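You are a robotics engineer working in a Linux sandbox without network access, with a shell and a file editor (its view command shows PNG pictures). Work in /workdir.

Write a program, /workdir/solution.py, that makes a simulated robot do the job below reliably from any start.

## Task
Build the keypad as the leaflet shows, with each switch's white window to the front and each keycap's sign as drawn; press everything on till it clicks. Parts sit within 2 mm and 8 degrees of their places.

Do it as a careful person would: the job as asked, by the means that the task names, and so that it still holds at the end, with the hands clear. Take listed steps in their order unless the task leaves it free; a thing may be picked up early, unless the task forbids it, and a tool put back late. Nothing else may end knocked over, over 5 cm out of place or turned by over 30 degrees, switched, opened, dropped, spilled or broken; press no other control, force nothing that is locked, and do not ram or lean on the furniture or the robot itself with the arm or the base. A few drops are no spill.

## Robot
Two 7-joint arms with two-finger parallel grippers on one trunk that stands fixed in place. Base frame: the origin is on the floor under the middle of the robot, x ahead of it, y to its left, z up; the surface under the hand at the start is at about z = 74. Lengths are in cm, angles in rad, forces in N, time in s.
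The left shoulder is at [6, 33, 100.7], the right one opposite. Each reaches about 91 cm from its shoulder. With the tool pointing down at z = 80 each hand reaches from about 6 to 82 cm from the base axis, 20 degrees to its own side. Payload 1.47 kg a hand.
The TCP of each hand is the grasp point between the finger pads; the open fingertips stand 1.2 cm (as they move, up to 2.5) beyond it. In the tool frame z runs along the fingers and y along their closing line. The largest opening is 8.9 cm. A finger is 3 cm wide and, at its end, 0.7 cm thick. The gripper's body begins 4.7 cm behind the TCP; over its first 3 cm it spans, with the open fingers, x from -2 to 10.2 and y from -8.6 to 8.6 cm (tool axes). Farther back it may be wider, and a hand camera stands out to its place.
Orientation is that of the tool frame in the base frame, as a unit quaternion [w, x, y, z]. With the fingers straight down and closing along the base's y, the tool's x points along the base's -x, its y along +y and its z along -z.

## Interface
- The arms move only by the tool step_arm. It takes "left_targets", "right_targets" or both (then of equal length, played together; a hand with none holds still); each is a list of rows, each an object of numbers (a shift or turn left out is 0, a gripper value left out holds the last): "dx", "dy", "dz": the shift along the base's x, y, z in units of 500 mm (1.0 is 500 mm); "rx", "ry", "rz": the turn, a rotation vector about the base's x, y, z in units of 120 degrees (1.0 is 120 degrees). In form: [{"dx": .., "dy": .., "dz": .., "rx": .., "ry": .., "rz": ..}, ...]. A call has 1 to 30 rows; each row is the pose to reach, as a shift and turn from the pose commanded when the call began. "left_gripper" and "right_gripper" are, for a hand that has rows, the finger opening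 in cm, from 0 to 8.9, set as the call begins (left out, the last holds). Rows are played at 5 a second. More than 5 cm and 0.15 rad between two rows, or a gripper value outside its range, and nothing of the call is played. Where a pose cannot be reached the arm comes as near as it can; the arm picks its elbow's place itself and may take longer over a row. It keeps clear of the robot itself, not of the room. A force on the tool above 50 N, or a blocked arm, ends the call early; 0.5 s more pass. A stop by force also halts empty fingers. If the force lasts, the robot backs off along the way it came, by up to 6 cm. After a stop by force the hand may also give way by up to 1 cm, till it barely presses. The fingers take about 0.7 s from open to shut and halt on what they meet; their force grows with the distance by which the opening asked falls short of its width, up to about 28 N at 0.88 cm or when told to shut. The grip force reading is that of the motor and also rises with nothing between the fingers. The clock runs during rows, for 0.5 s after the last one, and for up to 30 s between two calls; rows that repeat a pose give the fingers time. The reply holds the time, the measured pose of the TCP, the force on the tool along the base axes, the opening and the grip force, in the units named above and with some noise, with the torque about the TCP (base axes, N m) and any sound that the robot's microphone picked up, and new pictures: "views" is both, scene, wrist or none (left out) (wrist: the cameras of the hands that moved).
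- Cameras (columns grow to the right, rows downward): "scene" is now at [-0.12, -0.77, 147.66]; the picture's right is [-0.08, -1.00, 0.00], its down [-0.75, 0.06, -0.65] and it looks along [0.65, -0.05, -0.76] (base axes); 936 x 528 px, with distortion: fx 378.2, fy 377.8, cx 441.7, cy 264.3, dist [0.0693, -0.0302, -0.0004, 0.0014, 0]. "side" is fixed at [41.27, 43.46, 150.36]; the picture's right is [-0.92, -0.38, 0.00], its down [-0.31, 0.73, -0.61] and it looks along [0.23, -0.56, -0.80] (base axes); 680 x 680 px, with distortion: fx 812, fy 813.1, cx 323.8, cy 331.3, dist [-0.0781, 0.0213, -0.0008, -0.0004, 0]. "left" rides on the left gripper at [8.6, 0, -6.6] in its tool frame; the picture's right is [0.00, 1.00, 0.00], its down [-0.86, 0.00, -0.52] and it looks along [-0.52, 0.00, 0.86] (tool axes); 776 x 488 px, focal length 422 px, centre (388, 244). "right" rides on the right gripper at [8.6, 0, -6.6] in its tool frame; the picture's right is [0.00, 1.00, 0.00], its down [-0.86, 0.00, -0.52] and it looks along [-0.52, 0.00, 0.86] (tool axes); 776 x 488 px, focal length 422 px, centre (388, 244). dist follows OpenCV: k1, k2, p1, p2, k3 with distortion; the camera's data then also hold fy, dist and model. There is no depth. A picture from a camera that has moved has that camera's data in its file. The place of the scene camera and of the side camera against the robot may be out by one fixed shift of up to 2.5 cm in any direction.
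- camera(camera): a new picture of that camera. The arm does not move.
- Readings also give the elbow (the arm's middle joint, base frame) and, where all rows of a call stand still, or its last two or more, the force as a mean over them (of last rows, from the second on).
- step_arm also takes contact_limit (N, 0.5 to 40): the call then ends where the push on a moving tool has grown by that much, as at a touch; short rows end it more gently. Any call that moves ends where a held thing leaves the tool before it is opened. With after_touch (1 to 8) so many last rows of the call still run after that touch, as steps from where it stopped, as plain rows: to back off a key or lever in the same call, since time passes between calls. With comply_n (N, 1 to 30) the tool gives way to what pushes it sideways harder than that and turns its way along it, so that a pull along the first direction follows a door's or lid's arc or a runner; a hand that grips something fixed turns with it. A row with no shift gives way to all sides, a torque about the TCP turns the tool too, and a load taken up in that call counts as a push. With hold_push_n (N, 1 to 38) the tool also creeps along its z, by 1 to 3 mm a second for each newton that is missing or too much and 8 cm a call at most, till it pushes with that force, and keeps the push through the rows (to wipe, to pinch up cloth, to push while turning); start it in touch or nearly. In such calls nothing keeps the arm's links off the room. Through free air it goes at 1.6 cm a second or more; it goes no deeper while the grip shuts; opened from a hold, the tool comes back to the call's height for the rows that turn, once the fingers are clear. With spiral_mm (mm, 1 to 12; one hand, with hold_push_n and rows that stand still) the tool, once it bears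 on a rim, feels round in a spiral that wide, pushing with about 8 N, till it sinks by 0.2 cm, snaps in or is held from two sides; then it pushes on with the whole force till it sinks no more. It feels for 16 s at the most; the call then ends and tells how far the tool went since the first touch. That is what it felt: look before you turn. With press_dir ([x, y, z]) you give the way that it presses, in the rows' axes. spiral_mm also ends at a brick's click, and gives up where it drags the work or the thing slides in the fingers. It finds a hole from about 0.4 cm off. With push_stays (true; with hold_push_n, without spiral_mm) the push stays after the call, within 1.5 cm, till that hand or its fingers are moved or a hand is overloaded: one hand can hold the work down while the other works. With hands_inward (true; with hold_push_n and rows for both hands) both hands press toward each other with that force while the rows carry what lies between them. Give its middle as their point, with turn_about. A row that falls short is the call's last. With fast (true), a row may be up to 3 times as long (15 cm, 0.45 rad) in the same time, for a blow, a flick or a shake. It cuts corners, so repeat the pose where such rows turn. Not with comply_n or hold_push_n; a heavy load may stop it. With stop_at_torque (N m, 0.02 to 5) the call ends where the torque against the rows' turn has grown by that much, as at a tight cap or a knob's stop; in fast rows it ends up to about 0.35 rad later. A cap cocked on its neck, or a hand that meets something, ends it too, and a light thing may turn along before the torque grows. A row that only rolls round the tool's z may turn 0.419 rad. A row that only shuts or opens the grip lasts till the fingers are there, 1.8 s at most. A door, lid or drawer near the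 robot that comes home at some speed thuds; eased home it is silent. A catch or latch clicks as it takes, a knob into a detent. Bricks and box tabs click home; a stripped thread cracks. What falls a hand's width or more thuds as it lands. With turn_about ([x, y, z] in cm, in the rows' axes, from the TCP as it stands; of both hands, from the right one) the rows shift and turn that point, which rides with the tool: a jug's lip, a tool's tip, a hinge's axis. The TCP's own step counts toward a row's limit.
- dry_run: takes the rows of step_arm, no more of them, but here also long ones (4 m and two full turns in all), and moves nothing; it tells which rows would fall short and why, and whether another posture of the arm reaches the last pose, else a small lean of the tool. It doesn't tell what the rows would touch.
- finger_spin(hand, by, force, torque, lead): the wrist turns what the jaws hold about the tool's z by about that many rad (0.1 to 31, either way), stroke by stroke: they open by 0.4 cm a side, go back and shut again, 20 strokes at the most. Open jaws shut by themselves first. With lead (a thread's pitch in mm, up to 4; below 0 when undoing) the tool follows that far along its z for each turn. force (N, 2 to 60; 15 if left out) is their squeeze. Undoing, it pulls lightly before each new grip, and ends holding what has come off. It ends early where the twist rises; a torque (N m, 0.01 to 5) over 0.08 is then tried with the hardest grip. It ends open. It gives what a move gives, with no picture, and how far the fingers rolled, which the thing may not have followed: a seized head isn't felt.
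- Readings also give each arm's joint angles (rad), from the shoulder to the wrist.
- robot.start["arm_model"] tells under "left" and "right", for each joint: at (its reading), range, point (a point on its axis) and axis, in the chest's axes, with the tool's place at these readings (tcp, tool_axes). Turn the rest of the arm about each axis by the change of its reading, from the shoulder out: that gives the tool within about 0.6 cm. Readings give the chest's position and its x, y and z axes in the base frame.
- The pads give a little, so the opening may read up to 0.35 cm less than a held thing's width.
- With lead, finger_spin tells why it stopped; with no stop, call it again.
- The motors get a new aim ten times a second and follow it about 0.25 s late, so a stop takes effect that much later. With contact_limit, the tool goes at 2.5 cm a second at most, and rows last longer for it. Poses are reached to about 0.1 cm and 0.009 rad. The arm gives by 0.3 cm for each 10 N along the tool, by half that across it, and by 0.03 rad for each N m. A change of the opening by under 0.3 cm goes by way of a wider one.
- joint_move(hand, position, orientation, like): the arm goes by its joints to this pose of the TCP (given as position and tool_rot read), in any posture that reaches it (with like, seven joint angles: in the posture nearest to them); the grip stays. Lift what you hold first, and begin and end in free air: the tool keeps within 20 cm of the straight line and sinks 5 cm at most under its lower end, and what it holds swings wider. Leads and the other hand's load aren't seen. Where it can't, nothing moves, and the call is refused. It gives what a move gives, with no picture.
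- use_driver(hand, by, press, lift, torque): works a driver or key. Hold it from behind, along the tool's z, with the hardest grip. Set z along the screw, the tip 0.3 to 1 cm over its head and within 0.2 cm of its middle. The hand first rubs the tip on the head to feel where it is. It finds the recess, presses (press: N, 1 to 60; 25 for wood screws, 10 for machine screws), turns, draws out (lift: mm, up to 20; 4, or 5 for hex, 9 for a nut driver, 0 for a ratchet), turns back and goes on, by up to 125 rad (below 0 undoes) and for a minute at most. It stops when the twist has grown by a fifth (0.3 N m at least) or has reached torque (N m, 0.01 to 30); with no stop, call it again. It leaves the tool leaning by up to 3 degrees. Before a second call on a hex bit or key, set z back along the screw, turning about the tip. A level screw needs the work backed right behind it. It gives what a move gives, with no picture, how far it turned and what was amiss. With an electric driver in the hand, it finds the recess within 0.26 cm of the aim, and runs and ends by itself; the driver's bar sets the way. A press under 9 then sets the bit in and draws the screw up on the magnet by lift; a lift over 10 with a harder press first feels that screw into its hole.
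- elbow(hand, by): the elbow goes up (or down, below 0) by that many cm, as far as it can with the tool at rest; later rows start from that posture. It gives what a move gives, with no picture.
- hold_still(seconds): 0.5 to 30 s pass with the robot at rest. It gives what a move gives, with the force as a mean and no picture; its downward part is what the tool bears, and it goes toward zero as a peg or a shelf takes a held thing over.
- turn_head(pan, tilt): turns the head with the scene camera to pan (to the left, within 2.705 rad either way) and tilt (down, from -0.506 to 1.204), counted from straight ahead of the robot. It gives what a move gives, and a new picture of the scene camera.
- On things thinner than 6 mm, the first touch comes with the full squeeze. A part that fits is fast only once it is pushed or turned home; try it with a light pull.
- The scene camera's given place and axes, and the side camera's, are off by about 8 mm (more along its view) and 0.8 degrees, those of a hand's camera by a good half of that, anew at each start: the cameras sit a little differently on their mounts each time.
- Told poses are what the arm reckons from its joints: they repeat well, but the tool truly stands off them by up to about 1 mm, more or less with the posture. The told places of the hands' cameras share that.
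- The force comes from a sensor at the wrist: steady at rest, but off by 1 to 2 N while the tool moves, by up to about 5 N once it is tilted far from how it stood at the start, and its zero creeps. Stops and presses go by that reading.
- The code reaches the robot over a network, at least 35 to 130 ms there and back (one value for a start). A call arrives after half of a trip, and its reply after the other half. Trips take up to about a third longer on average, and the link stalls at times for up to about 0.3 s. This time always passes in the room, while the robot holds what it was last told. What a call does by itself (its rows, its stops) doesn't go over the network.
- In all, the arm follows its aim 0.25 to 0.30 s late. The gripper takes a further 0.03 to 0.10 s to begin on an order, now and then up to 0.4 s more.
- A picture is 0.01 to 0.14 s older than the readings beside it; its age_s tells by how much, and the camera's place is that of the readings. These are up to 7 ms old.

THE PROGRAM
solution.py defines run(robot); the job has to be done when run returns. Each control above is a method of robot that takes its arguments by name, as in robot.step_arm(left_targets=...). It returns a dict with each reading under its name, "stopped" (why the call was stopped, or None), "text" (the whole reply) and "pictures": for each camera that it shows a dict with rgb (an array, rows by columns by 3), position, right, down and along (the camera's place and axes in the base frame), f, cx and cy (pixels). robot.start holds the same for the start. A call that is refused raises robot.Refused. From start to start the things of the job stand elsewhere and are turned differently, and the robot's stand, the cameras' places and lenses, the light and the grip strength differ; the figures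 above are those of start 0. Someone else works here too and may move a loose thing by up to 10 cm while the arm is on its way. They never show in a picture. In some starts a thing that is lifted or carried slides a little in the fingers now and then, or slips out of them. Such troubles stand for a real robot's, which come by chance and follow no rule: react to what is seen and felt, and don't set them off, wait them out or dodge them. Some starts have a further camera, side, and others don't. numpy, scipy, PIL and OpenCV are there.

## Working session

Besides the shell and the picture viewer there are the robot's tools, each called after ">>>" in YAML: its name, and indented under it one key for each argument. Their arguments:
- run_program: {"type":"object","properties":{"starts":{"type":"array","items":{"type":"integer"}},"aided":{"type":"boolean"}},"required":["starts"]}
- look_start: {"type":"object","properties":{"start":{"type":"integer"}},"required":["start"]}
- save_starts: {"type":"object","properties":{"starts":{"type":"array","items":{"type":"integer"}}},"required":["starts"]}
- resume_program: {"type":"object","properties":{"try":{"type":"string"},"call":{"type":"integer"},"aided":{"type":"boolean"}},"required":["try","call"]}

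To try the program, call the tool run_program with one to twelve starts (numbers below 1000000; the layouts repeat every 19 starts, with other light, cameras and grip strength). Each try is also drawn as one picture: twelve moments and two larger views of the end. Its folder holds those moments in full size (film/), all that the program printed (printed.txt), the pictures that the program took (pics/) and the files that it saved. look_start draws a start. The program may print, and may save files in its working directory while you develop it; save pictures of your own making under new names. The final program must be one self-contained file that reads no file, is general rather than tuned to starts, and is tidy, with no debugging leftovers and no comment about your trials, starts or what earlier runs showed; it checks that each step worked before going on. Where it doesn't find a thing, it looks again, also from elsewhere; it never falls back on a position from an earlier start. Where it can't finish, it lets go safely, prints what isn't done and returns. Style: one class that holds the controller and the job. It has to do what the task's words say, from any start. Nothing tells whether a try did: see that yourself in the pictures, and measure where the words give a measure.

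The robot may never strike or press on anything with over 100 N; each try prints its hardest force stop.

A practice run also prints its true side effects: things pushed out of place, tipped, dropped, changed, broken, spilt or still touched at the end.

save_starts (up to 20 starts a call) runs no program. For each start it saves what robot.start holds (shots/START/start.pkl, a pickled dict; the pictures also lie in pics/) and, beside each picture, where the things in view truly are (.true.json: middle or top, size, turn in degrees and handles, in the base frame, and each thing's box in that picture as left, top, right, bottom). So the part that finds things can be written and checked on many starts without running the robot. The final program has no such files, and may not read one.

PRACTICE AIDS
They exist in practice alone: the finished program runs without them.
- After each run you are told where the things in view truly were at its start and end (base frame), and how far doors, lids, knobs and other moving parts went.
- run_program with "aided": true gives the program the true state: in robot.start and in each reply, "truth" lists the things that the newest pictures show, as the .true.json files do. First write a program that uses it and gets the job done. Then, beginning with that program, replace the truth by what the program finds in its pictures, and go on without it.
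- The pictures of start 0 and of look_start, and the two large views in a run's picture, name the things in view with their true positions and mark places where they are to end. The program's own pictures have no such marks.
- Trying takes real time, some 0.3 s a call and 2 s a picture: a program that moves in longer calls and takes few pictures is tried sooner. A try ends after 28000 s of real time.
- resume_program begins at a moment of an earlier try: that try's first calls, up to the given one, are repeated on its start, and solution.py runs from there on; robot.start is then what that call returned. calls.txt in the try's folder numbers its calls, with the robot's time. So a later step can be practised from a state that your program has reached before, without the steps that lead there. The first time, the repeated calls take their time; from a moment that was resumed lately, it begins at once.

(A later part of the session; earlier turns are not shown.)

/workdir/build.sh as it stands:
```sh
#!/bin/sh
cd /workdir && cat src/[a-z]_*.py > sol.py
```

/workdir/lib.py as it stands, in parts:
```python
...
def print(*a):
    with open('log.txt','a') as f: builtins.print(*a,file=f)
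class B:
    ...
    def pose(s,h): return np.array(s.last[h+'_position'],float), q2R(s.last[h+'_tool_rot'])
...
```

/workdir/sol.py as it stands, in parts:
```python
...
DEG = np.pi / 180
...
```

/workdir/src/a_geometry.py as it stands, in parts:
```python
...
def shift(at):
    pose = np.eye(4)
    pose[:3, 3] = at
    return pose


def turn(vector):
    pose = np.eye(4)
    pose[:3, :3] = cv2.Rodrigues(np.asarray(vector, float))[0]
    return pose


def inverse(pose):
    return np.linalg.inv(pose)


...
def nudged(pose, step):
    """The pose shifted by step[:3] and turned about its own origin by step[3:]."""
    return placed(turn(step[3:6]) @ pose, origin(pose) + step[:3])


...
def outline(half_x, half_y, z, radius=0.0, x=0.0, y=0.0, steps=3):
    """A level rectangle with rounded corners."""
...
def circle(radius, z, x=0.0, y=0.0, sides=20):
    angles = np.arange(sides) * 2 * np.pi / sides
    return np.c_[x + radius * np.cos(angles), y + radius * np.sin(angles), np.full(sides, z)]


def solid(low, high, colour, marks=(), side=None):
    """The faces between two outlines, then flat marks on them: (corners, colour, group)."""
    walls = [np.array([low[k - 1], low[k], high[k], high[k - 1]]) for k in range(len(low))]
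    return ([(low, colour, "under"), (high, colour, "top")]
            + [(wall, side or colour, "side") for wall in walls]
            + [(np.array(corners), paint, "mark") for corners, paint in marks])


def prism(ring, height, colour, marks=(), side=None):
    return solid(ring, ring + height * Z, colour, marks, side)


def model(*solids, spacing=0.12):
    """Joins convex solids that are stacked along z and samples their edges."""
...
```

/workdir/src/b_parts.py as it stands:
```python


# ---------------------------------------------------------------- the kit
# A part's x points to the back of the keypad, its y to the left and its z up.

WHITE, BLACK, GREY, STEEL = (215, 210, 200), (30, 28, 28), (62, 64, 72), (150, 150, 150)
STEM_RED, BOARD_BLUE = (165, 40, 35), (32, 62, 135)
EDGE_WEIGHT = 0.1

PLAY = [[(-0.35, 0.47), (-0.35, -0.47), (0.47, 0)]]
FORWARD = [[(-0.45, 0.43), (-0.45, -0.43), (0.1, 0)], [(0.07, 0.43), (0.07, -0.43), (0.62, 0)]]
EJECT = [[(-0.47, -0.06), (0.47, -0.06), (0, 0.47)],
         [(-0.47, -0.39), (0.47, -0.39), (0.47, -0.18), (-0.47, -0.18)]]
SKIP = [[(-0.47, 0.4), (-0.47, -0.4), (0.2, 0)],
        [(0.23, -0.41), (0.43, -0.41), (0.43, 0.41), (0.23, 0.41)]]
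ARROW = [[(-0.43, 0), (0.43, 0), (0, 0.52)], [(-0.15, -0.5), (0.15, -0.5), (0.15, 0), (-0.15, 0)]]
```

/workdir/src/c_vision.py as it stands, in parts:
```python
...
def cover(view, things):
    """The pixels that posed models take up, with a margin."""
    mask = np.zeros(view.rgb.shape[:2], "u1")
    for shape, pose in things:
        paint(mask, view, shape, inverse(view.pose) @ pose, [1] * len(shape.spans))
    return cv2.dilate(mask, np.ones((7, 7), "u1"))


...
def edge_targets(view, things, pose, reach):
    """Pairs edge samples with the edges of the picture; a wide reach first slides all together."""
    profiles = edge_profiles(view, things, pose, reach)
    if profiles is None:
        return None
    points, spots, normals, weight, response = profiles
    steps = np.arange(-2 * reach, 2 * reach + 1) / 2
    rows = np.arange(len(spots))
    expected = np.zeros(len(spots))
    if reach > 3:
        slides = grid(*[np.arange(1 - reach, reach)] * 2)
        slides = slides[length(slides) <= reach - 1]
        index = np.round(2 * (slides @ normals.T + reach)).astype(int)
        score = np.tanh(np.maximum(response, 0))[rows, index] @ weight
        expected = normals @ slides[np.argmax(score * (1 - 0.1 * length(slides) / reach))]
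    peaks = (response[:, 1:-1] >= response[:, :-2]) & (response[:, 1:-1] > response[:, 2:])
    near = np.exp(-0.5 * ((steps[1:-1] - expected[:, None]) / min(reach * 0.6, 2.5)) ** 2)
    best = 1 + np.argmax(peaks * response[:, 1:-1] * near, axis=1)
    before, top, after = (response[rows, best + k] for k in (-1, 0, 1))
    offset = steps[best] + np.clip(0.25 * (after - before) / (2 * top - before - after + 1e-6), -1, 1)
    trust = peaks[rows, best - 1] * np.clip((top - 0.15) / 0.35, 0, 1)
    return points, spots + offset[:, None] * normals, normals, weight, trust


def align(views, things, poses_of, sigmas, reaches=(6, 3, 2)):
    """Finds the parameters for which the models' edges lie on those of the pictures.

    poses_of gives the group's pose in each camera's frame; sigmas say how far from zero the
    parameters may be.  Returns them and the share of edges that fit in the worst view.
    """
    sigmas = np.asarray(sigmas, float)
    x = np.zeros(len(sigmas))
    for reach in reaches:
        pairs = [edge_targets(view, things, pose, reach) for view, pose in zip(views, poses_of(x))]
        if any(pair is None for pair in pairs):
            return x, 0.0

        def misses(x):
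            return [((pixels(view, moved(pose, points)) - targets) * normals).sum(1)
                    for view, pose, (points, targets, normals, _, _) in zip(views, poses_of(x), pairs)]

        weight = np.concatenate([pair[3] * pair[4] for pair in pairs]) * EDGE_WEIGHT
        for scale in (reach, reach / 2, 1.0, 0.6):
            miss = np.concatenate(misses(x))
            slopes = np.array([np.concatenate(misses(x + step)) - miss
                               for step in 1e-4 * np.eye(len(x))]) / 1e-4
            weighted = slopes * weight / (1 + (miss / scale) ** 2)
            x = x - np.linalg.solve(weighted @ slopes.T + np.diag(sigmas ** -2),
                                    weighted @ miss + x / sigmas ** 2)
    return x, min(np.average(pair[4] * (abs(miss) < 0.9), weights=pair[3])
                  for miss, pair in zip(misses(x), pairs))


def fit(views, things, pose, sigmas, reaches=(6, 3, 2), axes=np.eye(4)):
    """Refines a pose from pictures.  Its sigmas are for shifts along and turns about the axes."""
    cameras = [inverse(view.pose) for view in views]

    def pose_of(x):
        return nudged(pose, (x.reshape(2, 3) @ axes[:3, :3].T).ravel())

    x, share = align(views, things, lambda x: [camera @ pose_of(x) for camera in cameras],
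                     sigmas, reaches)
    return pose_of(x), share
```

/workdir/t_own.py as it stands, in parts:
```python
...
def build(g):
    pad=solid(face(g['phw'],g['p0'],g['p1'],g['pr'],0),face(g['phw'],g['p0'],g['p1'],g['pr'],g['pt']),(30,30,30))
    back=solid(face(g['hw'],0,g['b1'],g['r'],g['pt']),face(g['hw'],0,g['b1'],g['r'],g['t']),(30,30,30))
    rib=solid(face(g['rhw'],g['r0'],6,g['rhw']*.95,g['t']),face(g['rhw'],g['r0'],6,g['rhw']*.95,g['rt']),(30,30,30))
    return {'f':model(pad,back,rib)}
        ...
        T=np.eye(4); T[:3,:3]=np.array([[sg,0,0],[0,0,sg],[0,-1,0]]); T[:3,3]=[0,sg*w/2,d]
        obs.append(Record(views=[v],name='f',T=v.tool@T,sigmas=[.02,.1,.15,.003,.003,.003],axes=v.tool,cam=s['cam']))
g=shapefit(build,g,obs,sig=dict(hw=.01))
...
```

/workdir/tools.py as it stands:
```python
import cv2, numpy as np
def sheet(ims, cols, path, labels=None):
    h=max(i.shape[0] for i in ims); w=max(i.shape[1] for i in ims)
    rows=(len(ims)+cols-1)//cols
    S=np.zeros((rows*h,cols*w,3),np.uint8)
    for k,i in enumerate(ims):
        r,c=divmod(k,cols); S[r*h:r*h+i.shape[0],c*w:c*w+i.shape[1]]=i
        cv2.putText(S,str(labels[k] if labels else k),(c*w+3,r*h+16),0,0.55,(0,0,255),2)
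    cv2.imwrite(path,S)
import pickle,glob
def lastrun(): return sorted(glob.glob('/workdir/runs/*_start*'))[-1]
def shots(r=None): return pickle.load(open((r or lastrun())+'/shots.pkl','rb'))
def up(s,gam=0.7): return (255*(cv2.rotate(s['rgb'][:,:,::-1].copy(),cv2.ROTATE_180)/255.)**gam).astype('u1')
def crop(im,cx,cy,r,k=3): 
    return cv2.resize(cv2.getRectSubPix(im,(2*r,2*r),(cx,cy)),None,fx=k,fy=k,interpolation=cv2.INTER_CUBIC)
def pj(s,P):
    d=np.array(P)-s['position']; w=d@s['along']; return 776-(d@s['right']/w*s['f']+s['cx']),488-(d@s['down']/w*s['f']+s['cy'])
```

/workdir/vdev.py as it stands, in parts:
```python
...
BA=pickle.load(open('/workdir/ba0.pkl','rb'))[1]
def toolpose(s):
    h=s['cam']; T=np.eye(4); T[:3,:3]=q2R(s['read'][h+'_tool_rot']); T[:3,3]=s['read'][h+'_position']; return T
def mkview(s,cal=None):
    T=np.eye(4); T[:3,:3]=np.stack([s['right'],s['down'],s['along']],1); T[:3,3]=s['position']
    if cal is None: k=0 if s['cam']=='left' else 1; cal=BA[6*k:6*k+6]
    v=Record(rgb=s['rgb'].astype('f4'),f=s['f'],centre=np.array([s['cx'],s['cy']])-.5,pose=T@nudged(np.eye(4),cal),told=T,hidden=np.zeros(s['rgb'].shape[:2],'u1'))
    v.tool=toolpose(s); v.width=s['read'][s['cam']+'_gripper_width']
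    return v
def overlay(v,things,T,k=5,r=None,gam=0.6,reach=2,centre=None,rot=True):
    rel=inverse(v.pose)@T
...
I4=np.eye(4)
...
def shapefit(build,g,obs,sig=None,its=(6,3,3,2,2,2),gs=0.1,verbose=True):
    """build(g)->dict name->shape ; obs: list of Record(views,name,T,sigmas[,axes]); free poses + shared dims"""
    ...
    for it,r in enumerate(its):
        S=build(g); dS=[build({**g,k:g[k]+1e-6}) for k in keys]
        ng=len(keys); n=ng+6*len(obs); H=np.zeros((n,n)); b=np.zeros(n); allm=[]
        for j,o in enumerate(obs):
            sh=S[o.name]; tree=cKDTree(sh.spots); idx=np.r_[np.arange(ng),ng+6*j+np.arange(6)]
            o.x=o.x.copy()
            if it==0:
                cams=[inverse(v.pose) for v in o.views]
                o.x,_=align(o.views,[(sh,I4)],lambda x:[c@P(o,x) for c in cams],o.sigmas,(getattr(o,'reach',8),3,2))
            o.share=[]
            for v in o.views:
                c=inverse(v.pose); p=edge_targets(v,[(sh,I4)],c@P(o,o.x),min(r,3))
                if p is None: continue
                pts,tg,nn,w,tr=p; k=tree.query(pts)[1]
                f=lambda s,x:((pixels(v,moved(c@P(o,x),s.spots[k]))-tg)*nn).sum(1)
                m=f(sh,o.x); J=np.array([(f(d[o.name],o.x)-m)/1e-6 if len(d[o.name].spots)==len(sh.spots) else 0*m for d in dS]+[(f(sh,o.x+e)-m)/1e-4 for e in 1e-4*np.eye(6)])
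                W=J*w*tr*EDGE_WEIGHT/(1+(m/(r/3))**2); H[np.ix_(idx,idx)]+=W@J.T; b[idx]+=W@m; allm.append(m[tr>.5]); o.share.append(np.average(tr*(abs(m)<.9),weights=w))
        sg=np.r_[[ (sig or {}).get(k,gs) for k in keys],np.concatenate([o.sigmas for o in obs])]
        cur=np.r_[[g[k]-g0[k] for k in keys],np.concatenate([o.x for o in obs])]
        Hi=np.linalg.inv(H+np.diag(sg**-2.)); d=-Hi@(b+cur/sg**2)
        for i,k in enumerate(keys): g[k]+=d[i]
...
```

View /workdir/v/a.png

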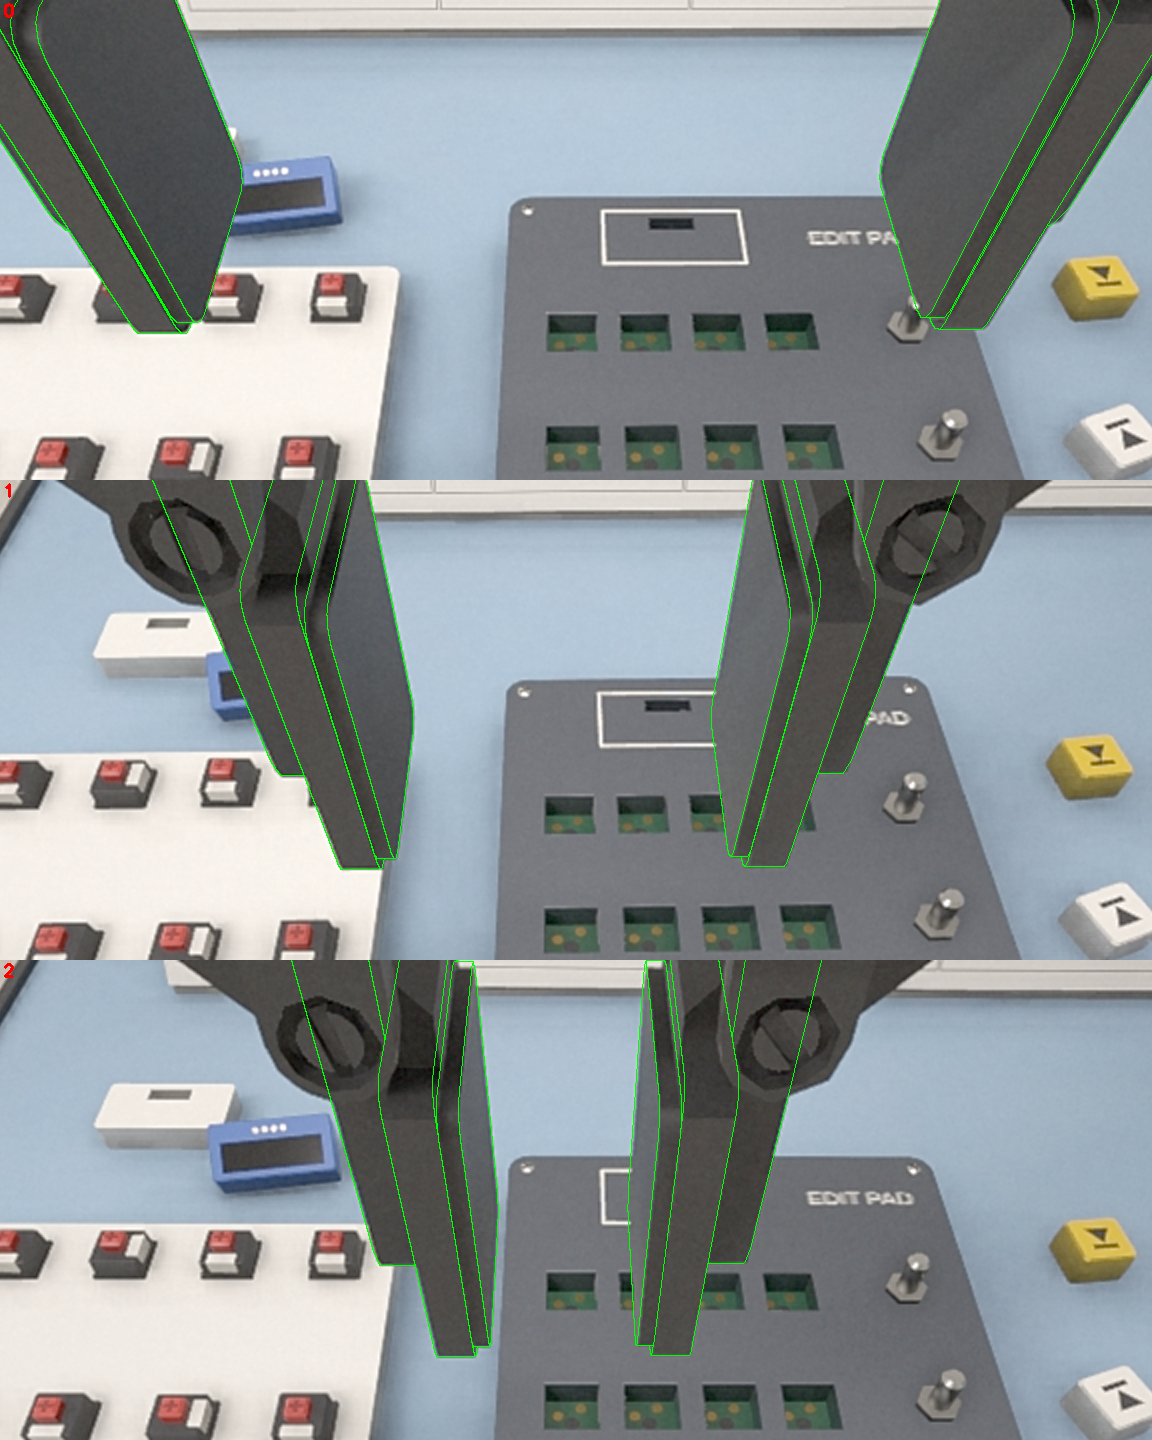

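```bash
cd /workdir
python3 - <<'EOF'
import json,glob
for f in sorted(glob.glob('/workdir/shots/17/**/*.true.json',recursive=True))[:1]+sorted(glob.glob('/workdir/shots/17/**/*scene*.true.json',recursive=True)):
    d=json.load(open(f)); print(f)
    for t in (d if isinstance(d,list) else d.get('things',d)): print({k:v for k,v in t.items() if k!='box'})
EOF
python3 -c "
from tools import *
S=shots('runs/003_start17'); S5=shots('runs/005_start17')
sheet([up(s,.8) for s in (S[6],S[8],S[9],S[10],S[11],S[12])],2,'v/a.png')"
```

```text
/workdir/shots/17/pics/000_left.true.json
{'name': 'key switch', 'centre': [61.7, 18.5, 75.8], 'size': [1.6, 1.6, 1.8], 'yaw': -90.0, 'tilt': 0, 'foot_top_z': [74.9, 76.7]}
{'name': 'key switch', 'centre': [61.7, 15.3, 75.8], 'size': [1.6, 1.6, 1.8], 'yaw': 0.0, 'tilt': 0, 'foot_top_z': [74.9, 76.7]}
{'name': 'key switch', 'centre': [61.7, 12.1, 75.8], 'size': [1.6, 1.6, 1.8], 'yaw': -90.0, 'tilt': 0, 'foot_top_z': [74.9, 76.7]}
{'name': 'key switch', 'centre': [61.7, 8.9, 75.8], 'size': [1.6, 1.6, 1.8], 'yaw': -90.0, 'tilt': 0, 'foot_top_z': [74.9, 76.7]}
{'name': 'key switch', 'centre': [55.7, 18.5, 75.8], 'size': [1.6, 1.6, 1.8], 'yaw': -180.0, 'tilt': 0, 'foot_top_z': [74.9, 76.7]}
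{'name': 'key switch', 'centre': [55.7, 15.3, 75.8], 'size': [1.6, 1.6, 1.8], 'yaw': -90.0, 'tilt': 0, 'foot_top_z': [74.9, 76.7]}
{'name': 'key switch', 'centre': [55.7, 12.1, 75.8], 'size': [1.6, 1.6, 1.8], 'yaw': 0.0, 'tilt': 0, 'foot_top_z': [74.9, 76.7]}
{'name': 'key switch', 'centre': [55.7, 8.9, 75.8], 'size': [1.6, 1.6, 1.8], 'yaw': -90.0, 'tilt': 0, 'foot_top_z': [74.9, 76.7]}
{'name': 'blue screen', 'centre': [66.9, 11.8, 75.3], 'size': [4.0, 2.0, 1.7], 'yaw': -81.0, 'tilt': 26, 'foot_top_z': [74.1, 76.5]}
{'name': 'blue keycap', 'centre': [57.7, -23.2, 75.2], 'size': [1.8, 1.8, 1.0], 'yaw': -86.0, 'tilt': 0, 'foot_top_z': [74.7, 75.7]}
{'name': 'green keycap', 'centre': [52.7, -23.2, 75.2], 'size': [1.8, 1.8, 1.0], 'yaw': -98.0, 'tilt': 0, 'foot_top_z': [74.7, 75.7]}
{'name': 'purple keycap', 'centre': [62.7, -19.0, 75.2], 'size': [1.8, 1.8, 1.0], 'yaw': -10.0, 'tilt': 0, 'foot_top_z': [74.7, 75.7]}
{'name': 'red keycap', 'centre': [52.7, -14.8, 75.2], 'size': [1.8, 1.8, 1.0], 'yaw': -80.0, 'tilt': 0, 'foot_top_z': [74.7, 75.7]}
{'name': 'white keycap', 'centre': [56.7, -13.4, 75.2], 'size': [1.8, 1.8, 1.0], 'yaw': -160.0, 'tilt': 0, 'foot_top_z': [74.7, 75.7]}
{'name': 'yellow keycap', 'centre': [62.7, -14.8, 75.2], 'size': [1.8, 1.8, 1.0], 'yaw': -174.0, 'tilt': 0, 'foot_top_z': [74.7, 75.7]}
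{'name': 'orange keycap', 'centre': [52.7, -19.0, 75.2], 'size': [1.8, 1.8, 1.0], 'yaw': -83.0, 'tilt': 0, 'foot_top_z': [74.7, 75.7]}
/workdir/shots/17/pics/000_scene.true.json
{'name': 'key switch', 'centre': [61.7, 18.5, 75.8], 'size': [1.6, 1.6, 1.8], 'yaw': -90.0, 'tilt': 0, 'foot_top_z': [74.9, 76.7]}
{'name': 'key switch', 'centre': [61.7, 15.3, 75.8], 'size': [1.6, 1.6, 1.8], 'yaw': 0.0, 'tilt': 0, 'foot_top_z': [74.9, 76.7]}
{'name': 'key switch', 'centre': [61.7, 12.1, 75.8], 'size': [1.6, 1.6, 1.8], 'yaw': -90.0, 'tilt': 0, 'foot_top_z': [74.9, 76.7]}
{'name': 'key switch', 'centre': [61.7, 8.9, 75.8], 'size': [1.6, 1.6, 1.8], 'yaw': -90.0, 'tilt': 0, 'foot_top_z': [74.9, 76.7]}
{'name': 'key switch', 'centre': [55.7, 18.5, 75.8], 'size': [1.6, 1.6, 1.8], 'yaw': -180.0, 'tilt': 0, 'foot_top_z': [74.9, 76.7]}
{'name': 'key switch', 'centre': [55.7, 15.3, 75.8], 'size': [1.6, 1.6, 1.8], 'yaw': -90.0, 'tilt': 0, 'foot_top_z': [74.9, 76.7]}
{'name': 'key switch', 'centre': [55.7, 12.1, 75.8], 'size': [1.6, 1.6, 1.8], 'yaw': 0.0, 'tilt': 0, 'foot_top_z': [74.9, 76.7]}
{'name': 'key switch', 'centre': [55.7, 8.9, 75.8], 'size': [1.6, 1.6, 1.8], 'yaw': -90.0, 'tilt': 0, 'foot_top_z': [74.9, 76.7]}
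{'name': 'blue screen', 'centre': [66.9, 11.8, 75.3], 'size': [4.0, 2.0, 1.7], 'yaw': -81.0, 'tilt': 26, 'foot_top_z': [74.1, 76.5]}
{'name': 'blue keycap', 'centre': [57.7, -23.2, 75.2], 'size': [1.8, 1.8, 1.0], 'yaw': -86.0, 'tilt': 0, 'foot_top_z': [74.7, 75.7]}
{'name': 'green keycap', 'centre': [52.7, -23.2, 75.2], 'size': [1.8, 1.8, 1.0], 'yaw': -98.0, 'tilt': 0, 'foot_top_z': [74.7, 75.7]}
{'name': 'purple keycap', 'centre': [62.7, -19.0, 75.2], 'size': [1.8, 1.8, 1.0], 'yaw': -10.0, 'tilt': 0, 'foot_top_z': [74.7, 75.7]}
{'name': 'red keycap', 'centre': [52.7, -14.8, 75.2], 'size': [1.8, 1.8, 1.0], 'yaw': -80.0, 'tilt': 0, 'foot_top_z': [74.7, 75.7]}
{'name': 'white keycap', 'centre': [56.7, -13.4, 75.2], 'size': [1.8, 1.8, 1.0], 'yaw': -160.0, 'tilt': 0, 'foot_top_z': [74.7, 75.7]}
{'name': 'yellow keycap', 'centre': [62.7, -14.8, 75.2], 'size': [1.8, 1.8, 1.0], 'yaw': -174.0, 'tilt': 0, 'foot_top_z': [74.7, 75.7]}
{'name': 'orange keycap', 'centre': [52.7, -19.0, 75.2], 'size': [1.8, 1.8, 1.0], 'yaw': -83.0, 'tilt': 0, 'foot_top_z': [74.7, 75.7]}
```

View /workdir/v/a.png

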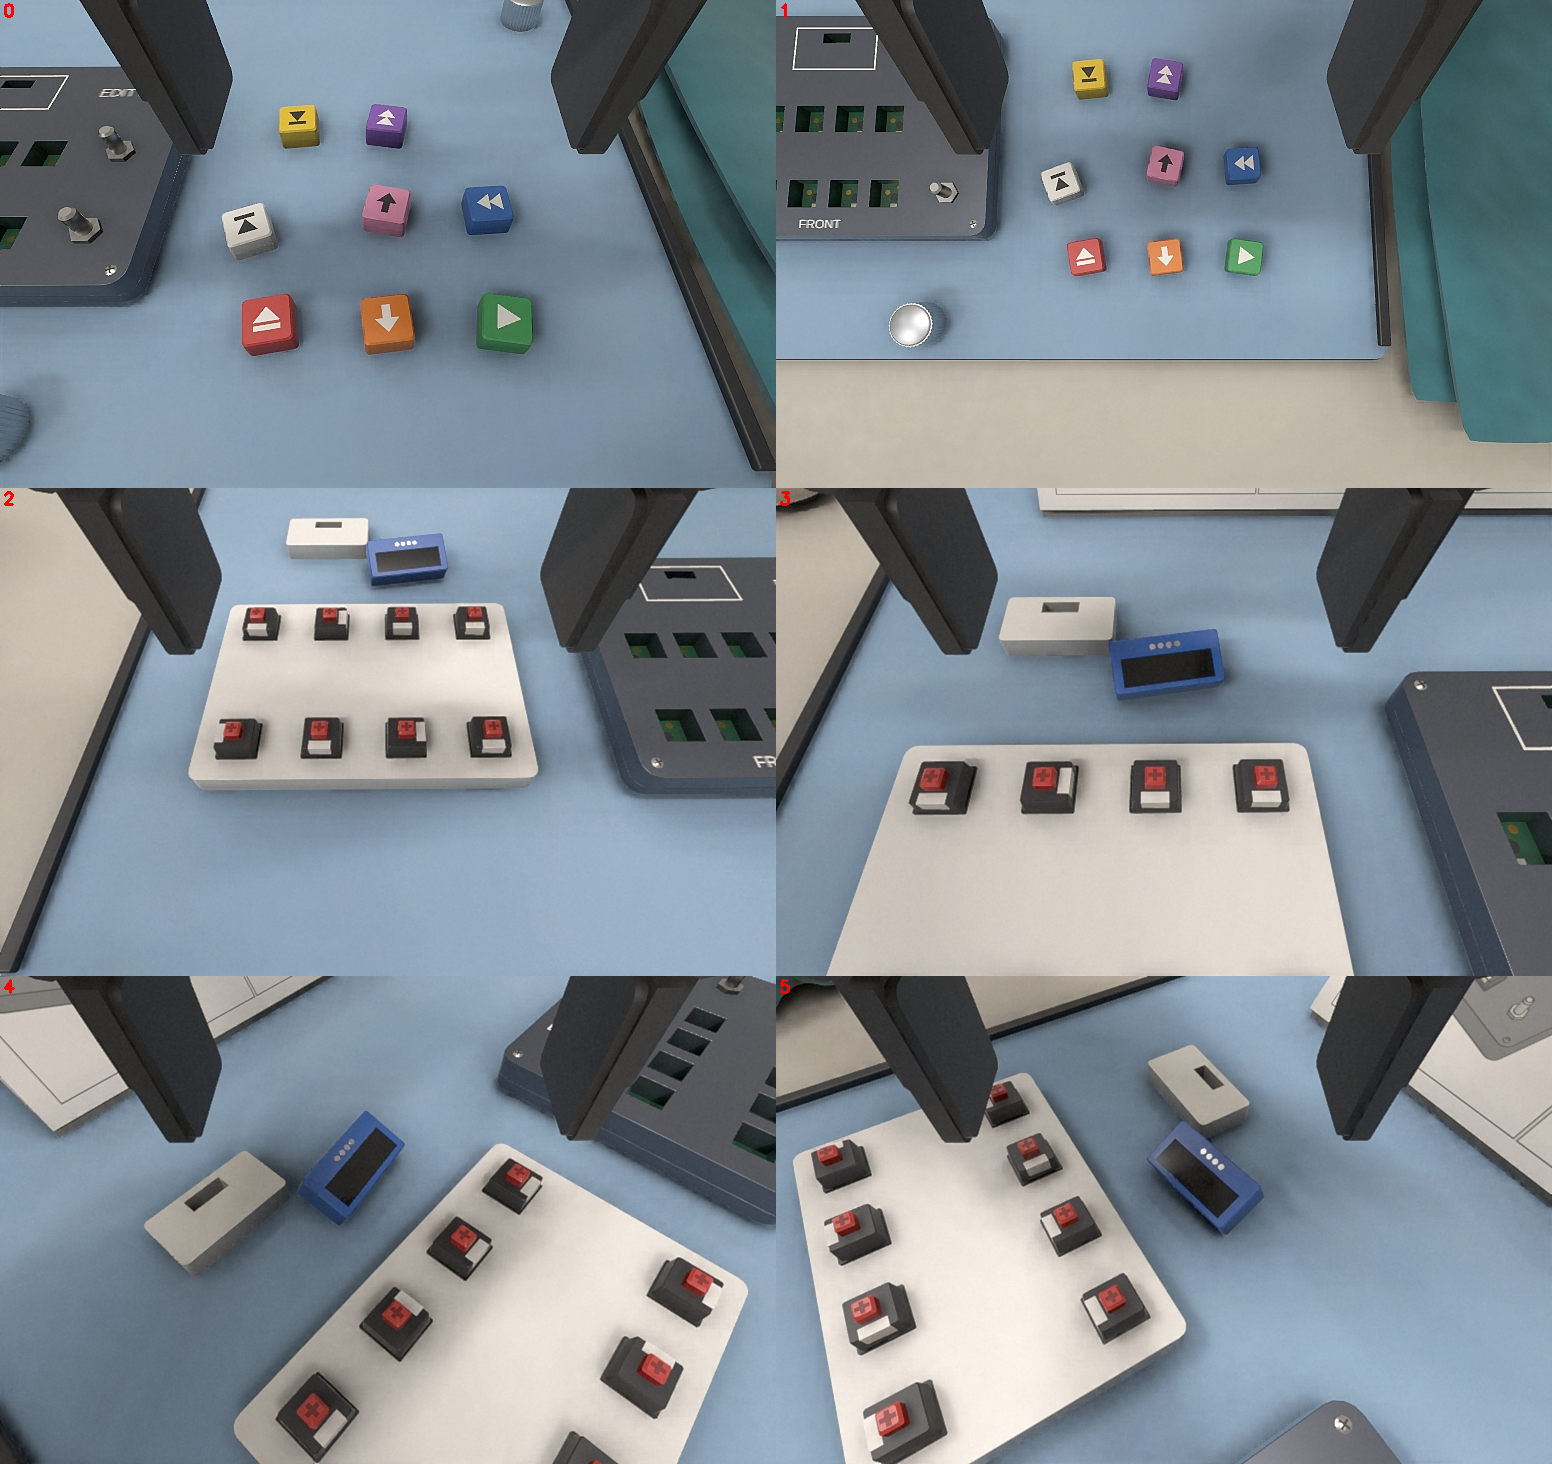

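```bash
cd /workdir && python3 - <<'EOF'
import re
s=open('src/c_vision.py').read()
s=s.replace('''def align(views, things, poses_of, sigmas, reaches=(6, 3, 2)):
    """Finds the parameters for which the models' edges lie on those of the pictures.

    poses_of gives the group's pose in each camera's frame; sigmas say how far from zero the
    parameters may be.  Returns them and the share of edges that fit in the worst view.
    """''','''def align(sightings, poses_of, sigmas, reaches):
    """Finds the parameters for which the models' edges lie on those of the pictures.

    A sighting is a view and a group of models, and poses_of gives each group's pose in its
    camera's frame.  The sigmas say how far from zero the parameters may be.  Returns the
    parameters and, for each sighting, the share of its edges that fit.
    """''')
s=s.replace('''        pairs = [edge_targets(view, things, pose, reach) for view, pose in zip(views, poses_of(x))]
        if any(pair is None for pair in pairs):
            return x, 0.0
''','''        pairs = [edge_targets(*sighting, pose, reach) for sighting, pose in zip(sightings, poses_of(x))]
''')
s=s.replace('''                    for view, pose, (points, targets, normals, _, _) in zip(views, poses_of(x), pairs)]''','''                    for (view, _), pose, (points, targets, normals, _, _)
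                    in zip(sightings, poses_of(x), pairs)]''')
s=s.replace('''    return x, min(np.average(pair[4] * (abs(miss) < 0.9), weights=pair[3])
                  for miss, pair in zip(misses(x), pairs))''','''    return x, [pair[3] @ (pair[4] * (abs(miss) < 0.9)) / max(pair[3].sum(), 15)
               for miss, pair in zip(misses(x), pairs)]''')
s=s.replace('''    x, share = align(views, things, lambda x: [camera @ pose_of(x) for camera in cameras],
                     sigmas, reaches)
    return pose_of(x), share''','''    x, shares = align([(view, things) for view in views],
                      lambda x: [camera @ pose_of(x) for camera in cameras], sigmas, reaches)
    return pose_of(x), min(shares)''')
s=s.replace('''    if profiles is None:
        return None
''','''    if profiles is None:
        return np.zeros((0, 3)), np.zeros((0, 2)), np.zeros((0, 2)), np.zeros(0), np.zeros(0)
''')
open('src/c_vision.py','w').write(s)
s=open('vdev.py').read()
s=s.replace("o.x,_=align(o.views,[(sh,I4)],lambda x:[c@P(o,x) for c in cams],o.sigmas,(getattr(o,'reach',8),3,2))","o.x,_=align([(v,[(sh,I4)]) for v in o.views],lambda x:[c@P(o,x) for c in cams],o.sigmas,(getattr(o,'reach',8),3,2))")
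s=s.replace("if p is None: continue","if len(p[0])==0: continue")
s=s.replace("    return v\ndef overlay","    v.hidden=cover(v,[(s,v.pose@inverse(nudged(I4,cal))@inverse(v.told)@v.told@nudged(I4,cal)@inverse(v.pose)@v.tool@T) for T in finger_poses(v.width) for s in (FINGER,KNUCKLE)])\n    return v\ndef overlay").replace("v.pose@inverse(nudged(I4,cal))@inverse(v.told)@v.told@nudged(I4,cal)@inverse(v.pose)@v.tool@T","v.tool@T")
s=s.replace("k=0 if s['cam']=='left' else 1; cal=BA[6*k:6*k+6]","cal=CAL[s['cam']]").replace("def toolpose","import os\nCAL=pickle.load(open('/workdir/cal17.pkl','rb')) if os.path.exists('/workdir/cal17.pkl') else dict(left=BA[:6],right=BA[6:12])\ndef toolpose")
open('vdev.py','w').write(s)
EOF
cat >> src/b_parts.py <<'EOF'

# A finger's z points outward from its pad and its y from the tip toward the wrist.
FINGER = model(prism(outline(1.46, 1.91, 0, 0.3, y=2.045), 0.21, BLACK),
               prism(outline(1.5, 2.13, 0.21, 0.28, y=2.13), 0.51, BLACK),
               prism(outline(0.75, 2.65, 0.72, 0.7, y=3.35), 0.69, BLACK), spacing=0.2)
KNUCKLE = model(prism(outline(1.5, 1.7, 0.2, y=5.8), 1.9, BLACK),
                solid(outline(1.5, 1.4, 2.1, y=6.1), outline(1.5, 0.2, 5.0, y=7.3), BLACK), spacing=1.0)


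def tip_depth(width):
    """How far the fingertips stand beyond the TCP at this opening."""
    return 2.46 - 5.83 + np.sqrt(5.83 ** 2 - (width / 2 - 0.8) ** 2)


def finger_poses(width):
    one = shift([0, width / 2, tip_depth(width)]) @ turn(-90 * DEG * X)
    return [one, turn(np.pi * Z) @ one]
EOF
./build.sh
cat > t_body.py <<'EOF'
from vdev import *
import copy,time
S=[s for s in shots('runs/004_start17') if s['tag']=='body']
def build(g):
    holes=[(outline(g['hs'],g['hs'],0,0,x,g['hy']-k*g['pitch']),(15,25,15)) for x in (g['hx0'],g['hx1']) for k in range(4)]
    fx,fy,hx,hy,w=g['fx'],g['fy'],g['fhx'],g['fhy'],g['fw']
    marks=holes+[(outline(hx+w,hy+w,0,0,fx,fy),WHITE),(outline(hx-w,hy-w,0,0,fx,fy),(62,64,73)),(outline(g['shx'],g['shy'],0,0,g['sx'],fy),(15,25,15))]
    case=prism(outline(g['L'],g['W'],-g['H'],g['r']),g['H'],GREY,marks,side=(40,52,68))
    sh=[]
    for x in (g['hx0'],g['hx1']):
        sh+= [prism(circle(g['nr'],0,x,g['ky'],6),g['nh'],STEEL),prism(circle(g['kr'],g['nh'],x,g['ky'],12),g['kh']-g['nh'],STEEL)]
    return {'b':model(case,*sh,spacing=.25)}
g=dict(hs=.72,hy=4.8,pitch=2.1,hx0=.2,hx1=-3.8,fx=4.11,fy=1.655,fhx=1.165,fhy=2.166,fw=.045,shx=.267,shy=.72,sx=4.7,L=6,W=6.8,H=1.7,r=.6,nr=.62,nh=.2,ky=-4.8,kr=.3,kh=1.3)
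if __name__=='__main__':
  cal={}
  for rnd in range(2):
    body=build(g)['b']; T0=shift([59.7,-3,76.4])
    for h in('left','right'):
        V=[mkview(s,cal.get(h)) for s in S if s['cam']==h]; F=[]
        for v in V[:4]:
            f=copy.copy(v); f.hidden=cover(v,[(KNUCKLE,v.tool@T) for T in finger_poses(v.width)]); F.append(f)
        def poses(x):
            c=inverse(nudged(I4,x[:6])); B=nudged(T0,x[6:])
            return [c@inverse(v.told)@B for v in V]+[c@inverse(v.told)@v.tool for v in F]
        t=time.time()
        x,sh=align([(v,[(body,I4)]) for v in V]+[(f,[(FINGER,T) for T in finger_poses(f.width)]) for f in F],poses,[.4]*3+[.01]*3+[1,1,.3,.001,.001,.05],(20,10,5,3,2))
        print(h,x,np.array(sh),time.time()-t); cal[h]=x[:6]
    obs=[Record(views=[mkview(s,cal[s['cam']])],name='b',T=T0,sigmas=[.1,.1,.1,.002,.002,.005]) for s in S]
    g=shapefit(build,g,obs,its=(3,3,2,2),sig=dict(pitch=.001,hy=.001,hx0=.001))
    if rnd: 
        for o in obs: print(o.x,o.share)
  pickle.dump(cal,open('cal17.pkl','wb')); pickle.dump(g,open('g_body.pkl','wb'))
  sheet([overlay(obs[i].views[0],[(build(g)['b'],I4)],obs[i].T,2,190) for i in (0,3,13,16)],2,'v/a.png')
EOF
python3 t_body.py; python3 -c "
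import pickle;print(pickle.load(open('/workdir/ba0.pkl','rb'))[1][:12].round(3))"
```

```text
left [-0.118  0.195 -0.079 -0.003 -0.004  0.002  0.015 -0.009  0.017 -0.001  0.     0.005] [0.833 0.879 0.864 0.791 0.947 0.795 0.852 0.923 0.892 0.918 0.895 0.901 0.524 0.471 0.391 0.408] 1.098539113998413
right [ 0.03  -0.021 -0.104  0.002  0.004 -0.004 -0.113  0.039  0.119 -0.     0.     0.005] [0.756 0.899 0.886 0.883 0.739 0.05  0.928 0.926 0.924 0.923 0.926 0.922 0.354 0.27  0.376 0.37 ] 0.7252888679504395
0 median miss 0.234 share 0.904
1 median miss 0.208 share 0.92
2 median miss 0.207 share 0.926
3 median miss 0.206 share 0.924
hs=0.724(2), hy=4.800(1), pitch=2.100(1), hx0=0.200(1), hx1=-3.813(6), fx=4.117(6), fy=1.662(6), fhx=1.168(4), fhy=2.172(5), fw=0.051(3), shx=0.271(9), shy=0.724(16), sx=4.708(11), L=6.010(6), W=6.807(7), H=1.685(39), r=0.647(25), nr=0.586(8), nh=0.230(32), ky=-4.818(9), kr=0.301(10), kh=1.233(32)
left [-0.124  0.196 -0.103 -0.003 -0.004  0.002  0.016 -0.008  0.015 -0.001  0.     0.004] [0.862 0.895 0.877 0.804 0.954 0.843 0.887 0.921 0.907 0.921 0.903 0.908 0.525 0.369 0.341 0.335] 0.8023457527160645
right [ 0.03  -0.042 -0.125  0.001  0.004 -0.002 -0.11   0.035  0.111 -0.     0.001  0.003] [0.819 0.933 0.903 0.916 0.782 0.055 0.943 0.953 0.947 0.949 0.95  0.947 0.324 0.262 0.345 0.396] 0.712895393371582
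0 median miss 0.203 share 0.921
1 median miss 0.206 share 0.921
2 median miss 0.202 share 0.923
3 median miss 0.2 share 0.922
hs=0.724(2), hy=4.800(1), pitch=2.101(1), hx0=0.200(1), hx1=-3.817(6), fx=4.121(6), fy=1.662(6), fhx=1.169(4), fhy=2.174(5), fw=0.051(3), shx=0.271(9), shy=0.725(16), sx=4.713(11), L=6.015(6), W=6.814(7), H=1.683(39), r=0.655(26), nr=0.585(8), nh=0.235(32), ky=-4.824(9), kr=0.303(10), kh=1.218(32)
[-0.072  0.039  0.078 -0.     0.     0.004] [np.float64(0.9253537501772683)]
[-0.11   0.029  0.113  0.     0.     0.002] [np.float64(0.9251314580736548)]
[-0.08   0.035  0.015 -0.     0.     0.002] [np.float64(0.8963622915785289)]
[-0.097  0.025  0.084 -0.001  0.     0.003] [np.float64(0.9153550734098279)]
[-0.129  0.082  0.091  0.     0.     0.003] [np.float64(0.9482885057695983)]
[-0.022 -0.038  0.066 -0.     0.     0.002] [np.float64(0.948986038342454)]
[-0.099  0.051  0.082  0.     0.     0.003] [np.float64(0.9440922915975936)]
[-0.106  0.047  0.085  0.     0.     0.003] [np.float64(0.9443502468873145)]
[-0.106  0.047  0.085  0.     0.     0.003] [np.float64(0.9355655484024487)]
[-0.106  0.048  0.085 -0.     0.     0.003] [np.float64(0.9414179631198981)]
[-0.107  0.048  0.085 -0.     0.     0.003] [np.float64(0.9423914461557482)]
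[-0.105  0.049  0.084  0.     0.     0.003] [np.float64(0.943456386399696)]
[ 0.031 -0.004 -0.019 -0.001  0.     0.004] [np.float64(0.8621691212580774)]
[ 0.015  0.008 -0.015 -0.     0.     0.004] [np.float64(0.9369249788927111)]
[ 0.035 -0.016 -0.046 -0.     0.     0.003] [np.float64(0.8728413854053892)]
[ 0.031 -0.031 -0.007 -0.001  0.     0.004] [np.float64(0.8671760046387498)]
[ 0.03   0.     0.006 -0.    -0.     0.003] [np.float64(0.9581446413694715)]
[ 0.025  0.02  -0.015 -0.    -0.     0.004] [np.float64(0.8834223134766196)]
[-0.004 -0.004  0.017 -0.     0.     0.003] [np.float64(0.9115977956202685)]
[ 0.018 -0.003 -0.042 -0.    -0.     0.002] [np.float64(0.9290478697170327)]
[ 0.005 -0.016  0.006 -0.    -0.     0.003] [np.float64(0.9254150929811141)]
[ 0.005 -0.004  0.019 -0.    -0.     0.003] [np.float64(0.9301426223166164)]
[ 0.018 -0.016  0.009 -0.     0.     0.003] [np.float64(0.9002909539621287)]
[ 0.02   0.003  0.026 -0.     0.     0.004] [np.float64(0.9469040999152283)]
[-0.143  0.187 -0.083 -0.005 -0.003  0.006 -0.002 -0.049  0.05  -0.004
  0.003  0.   ]
```

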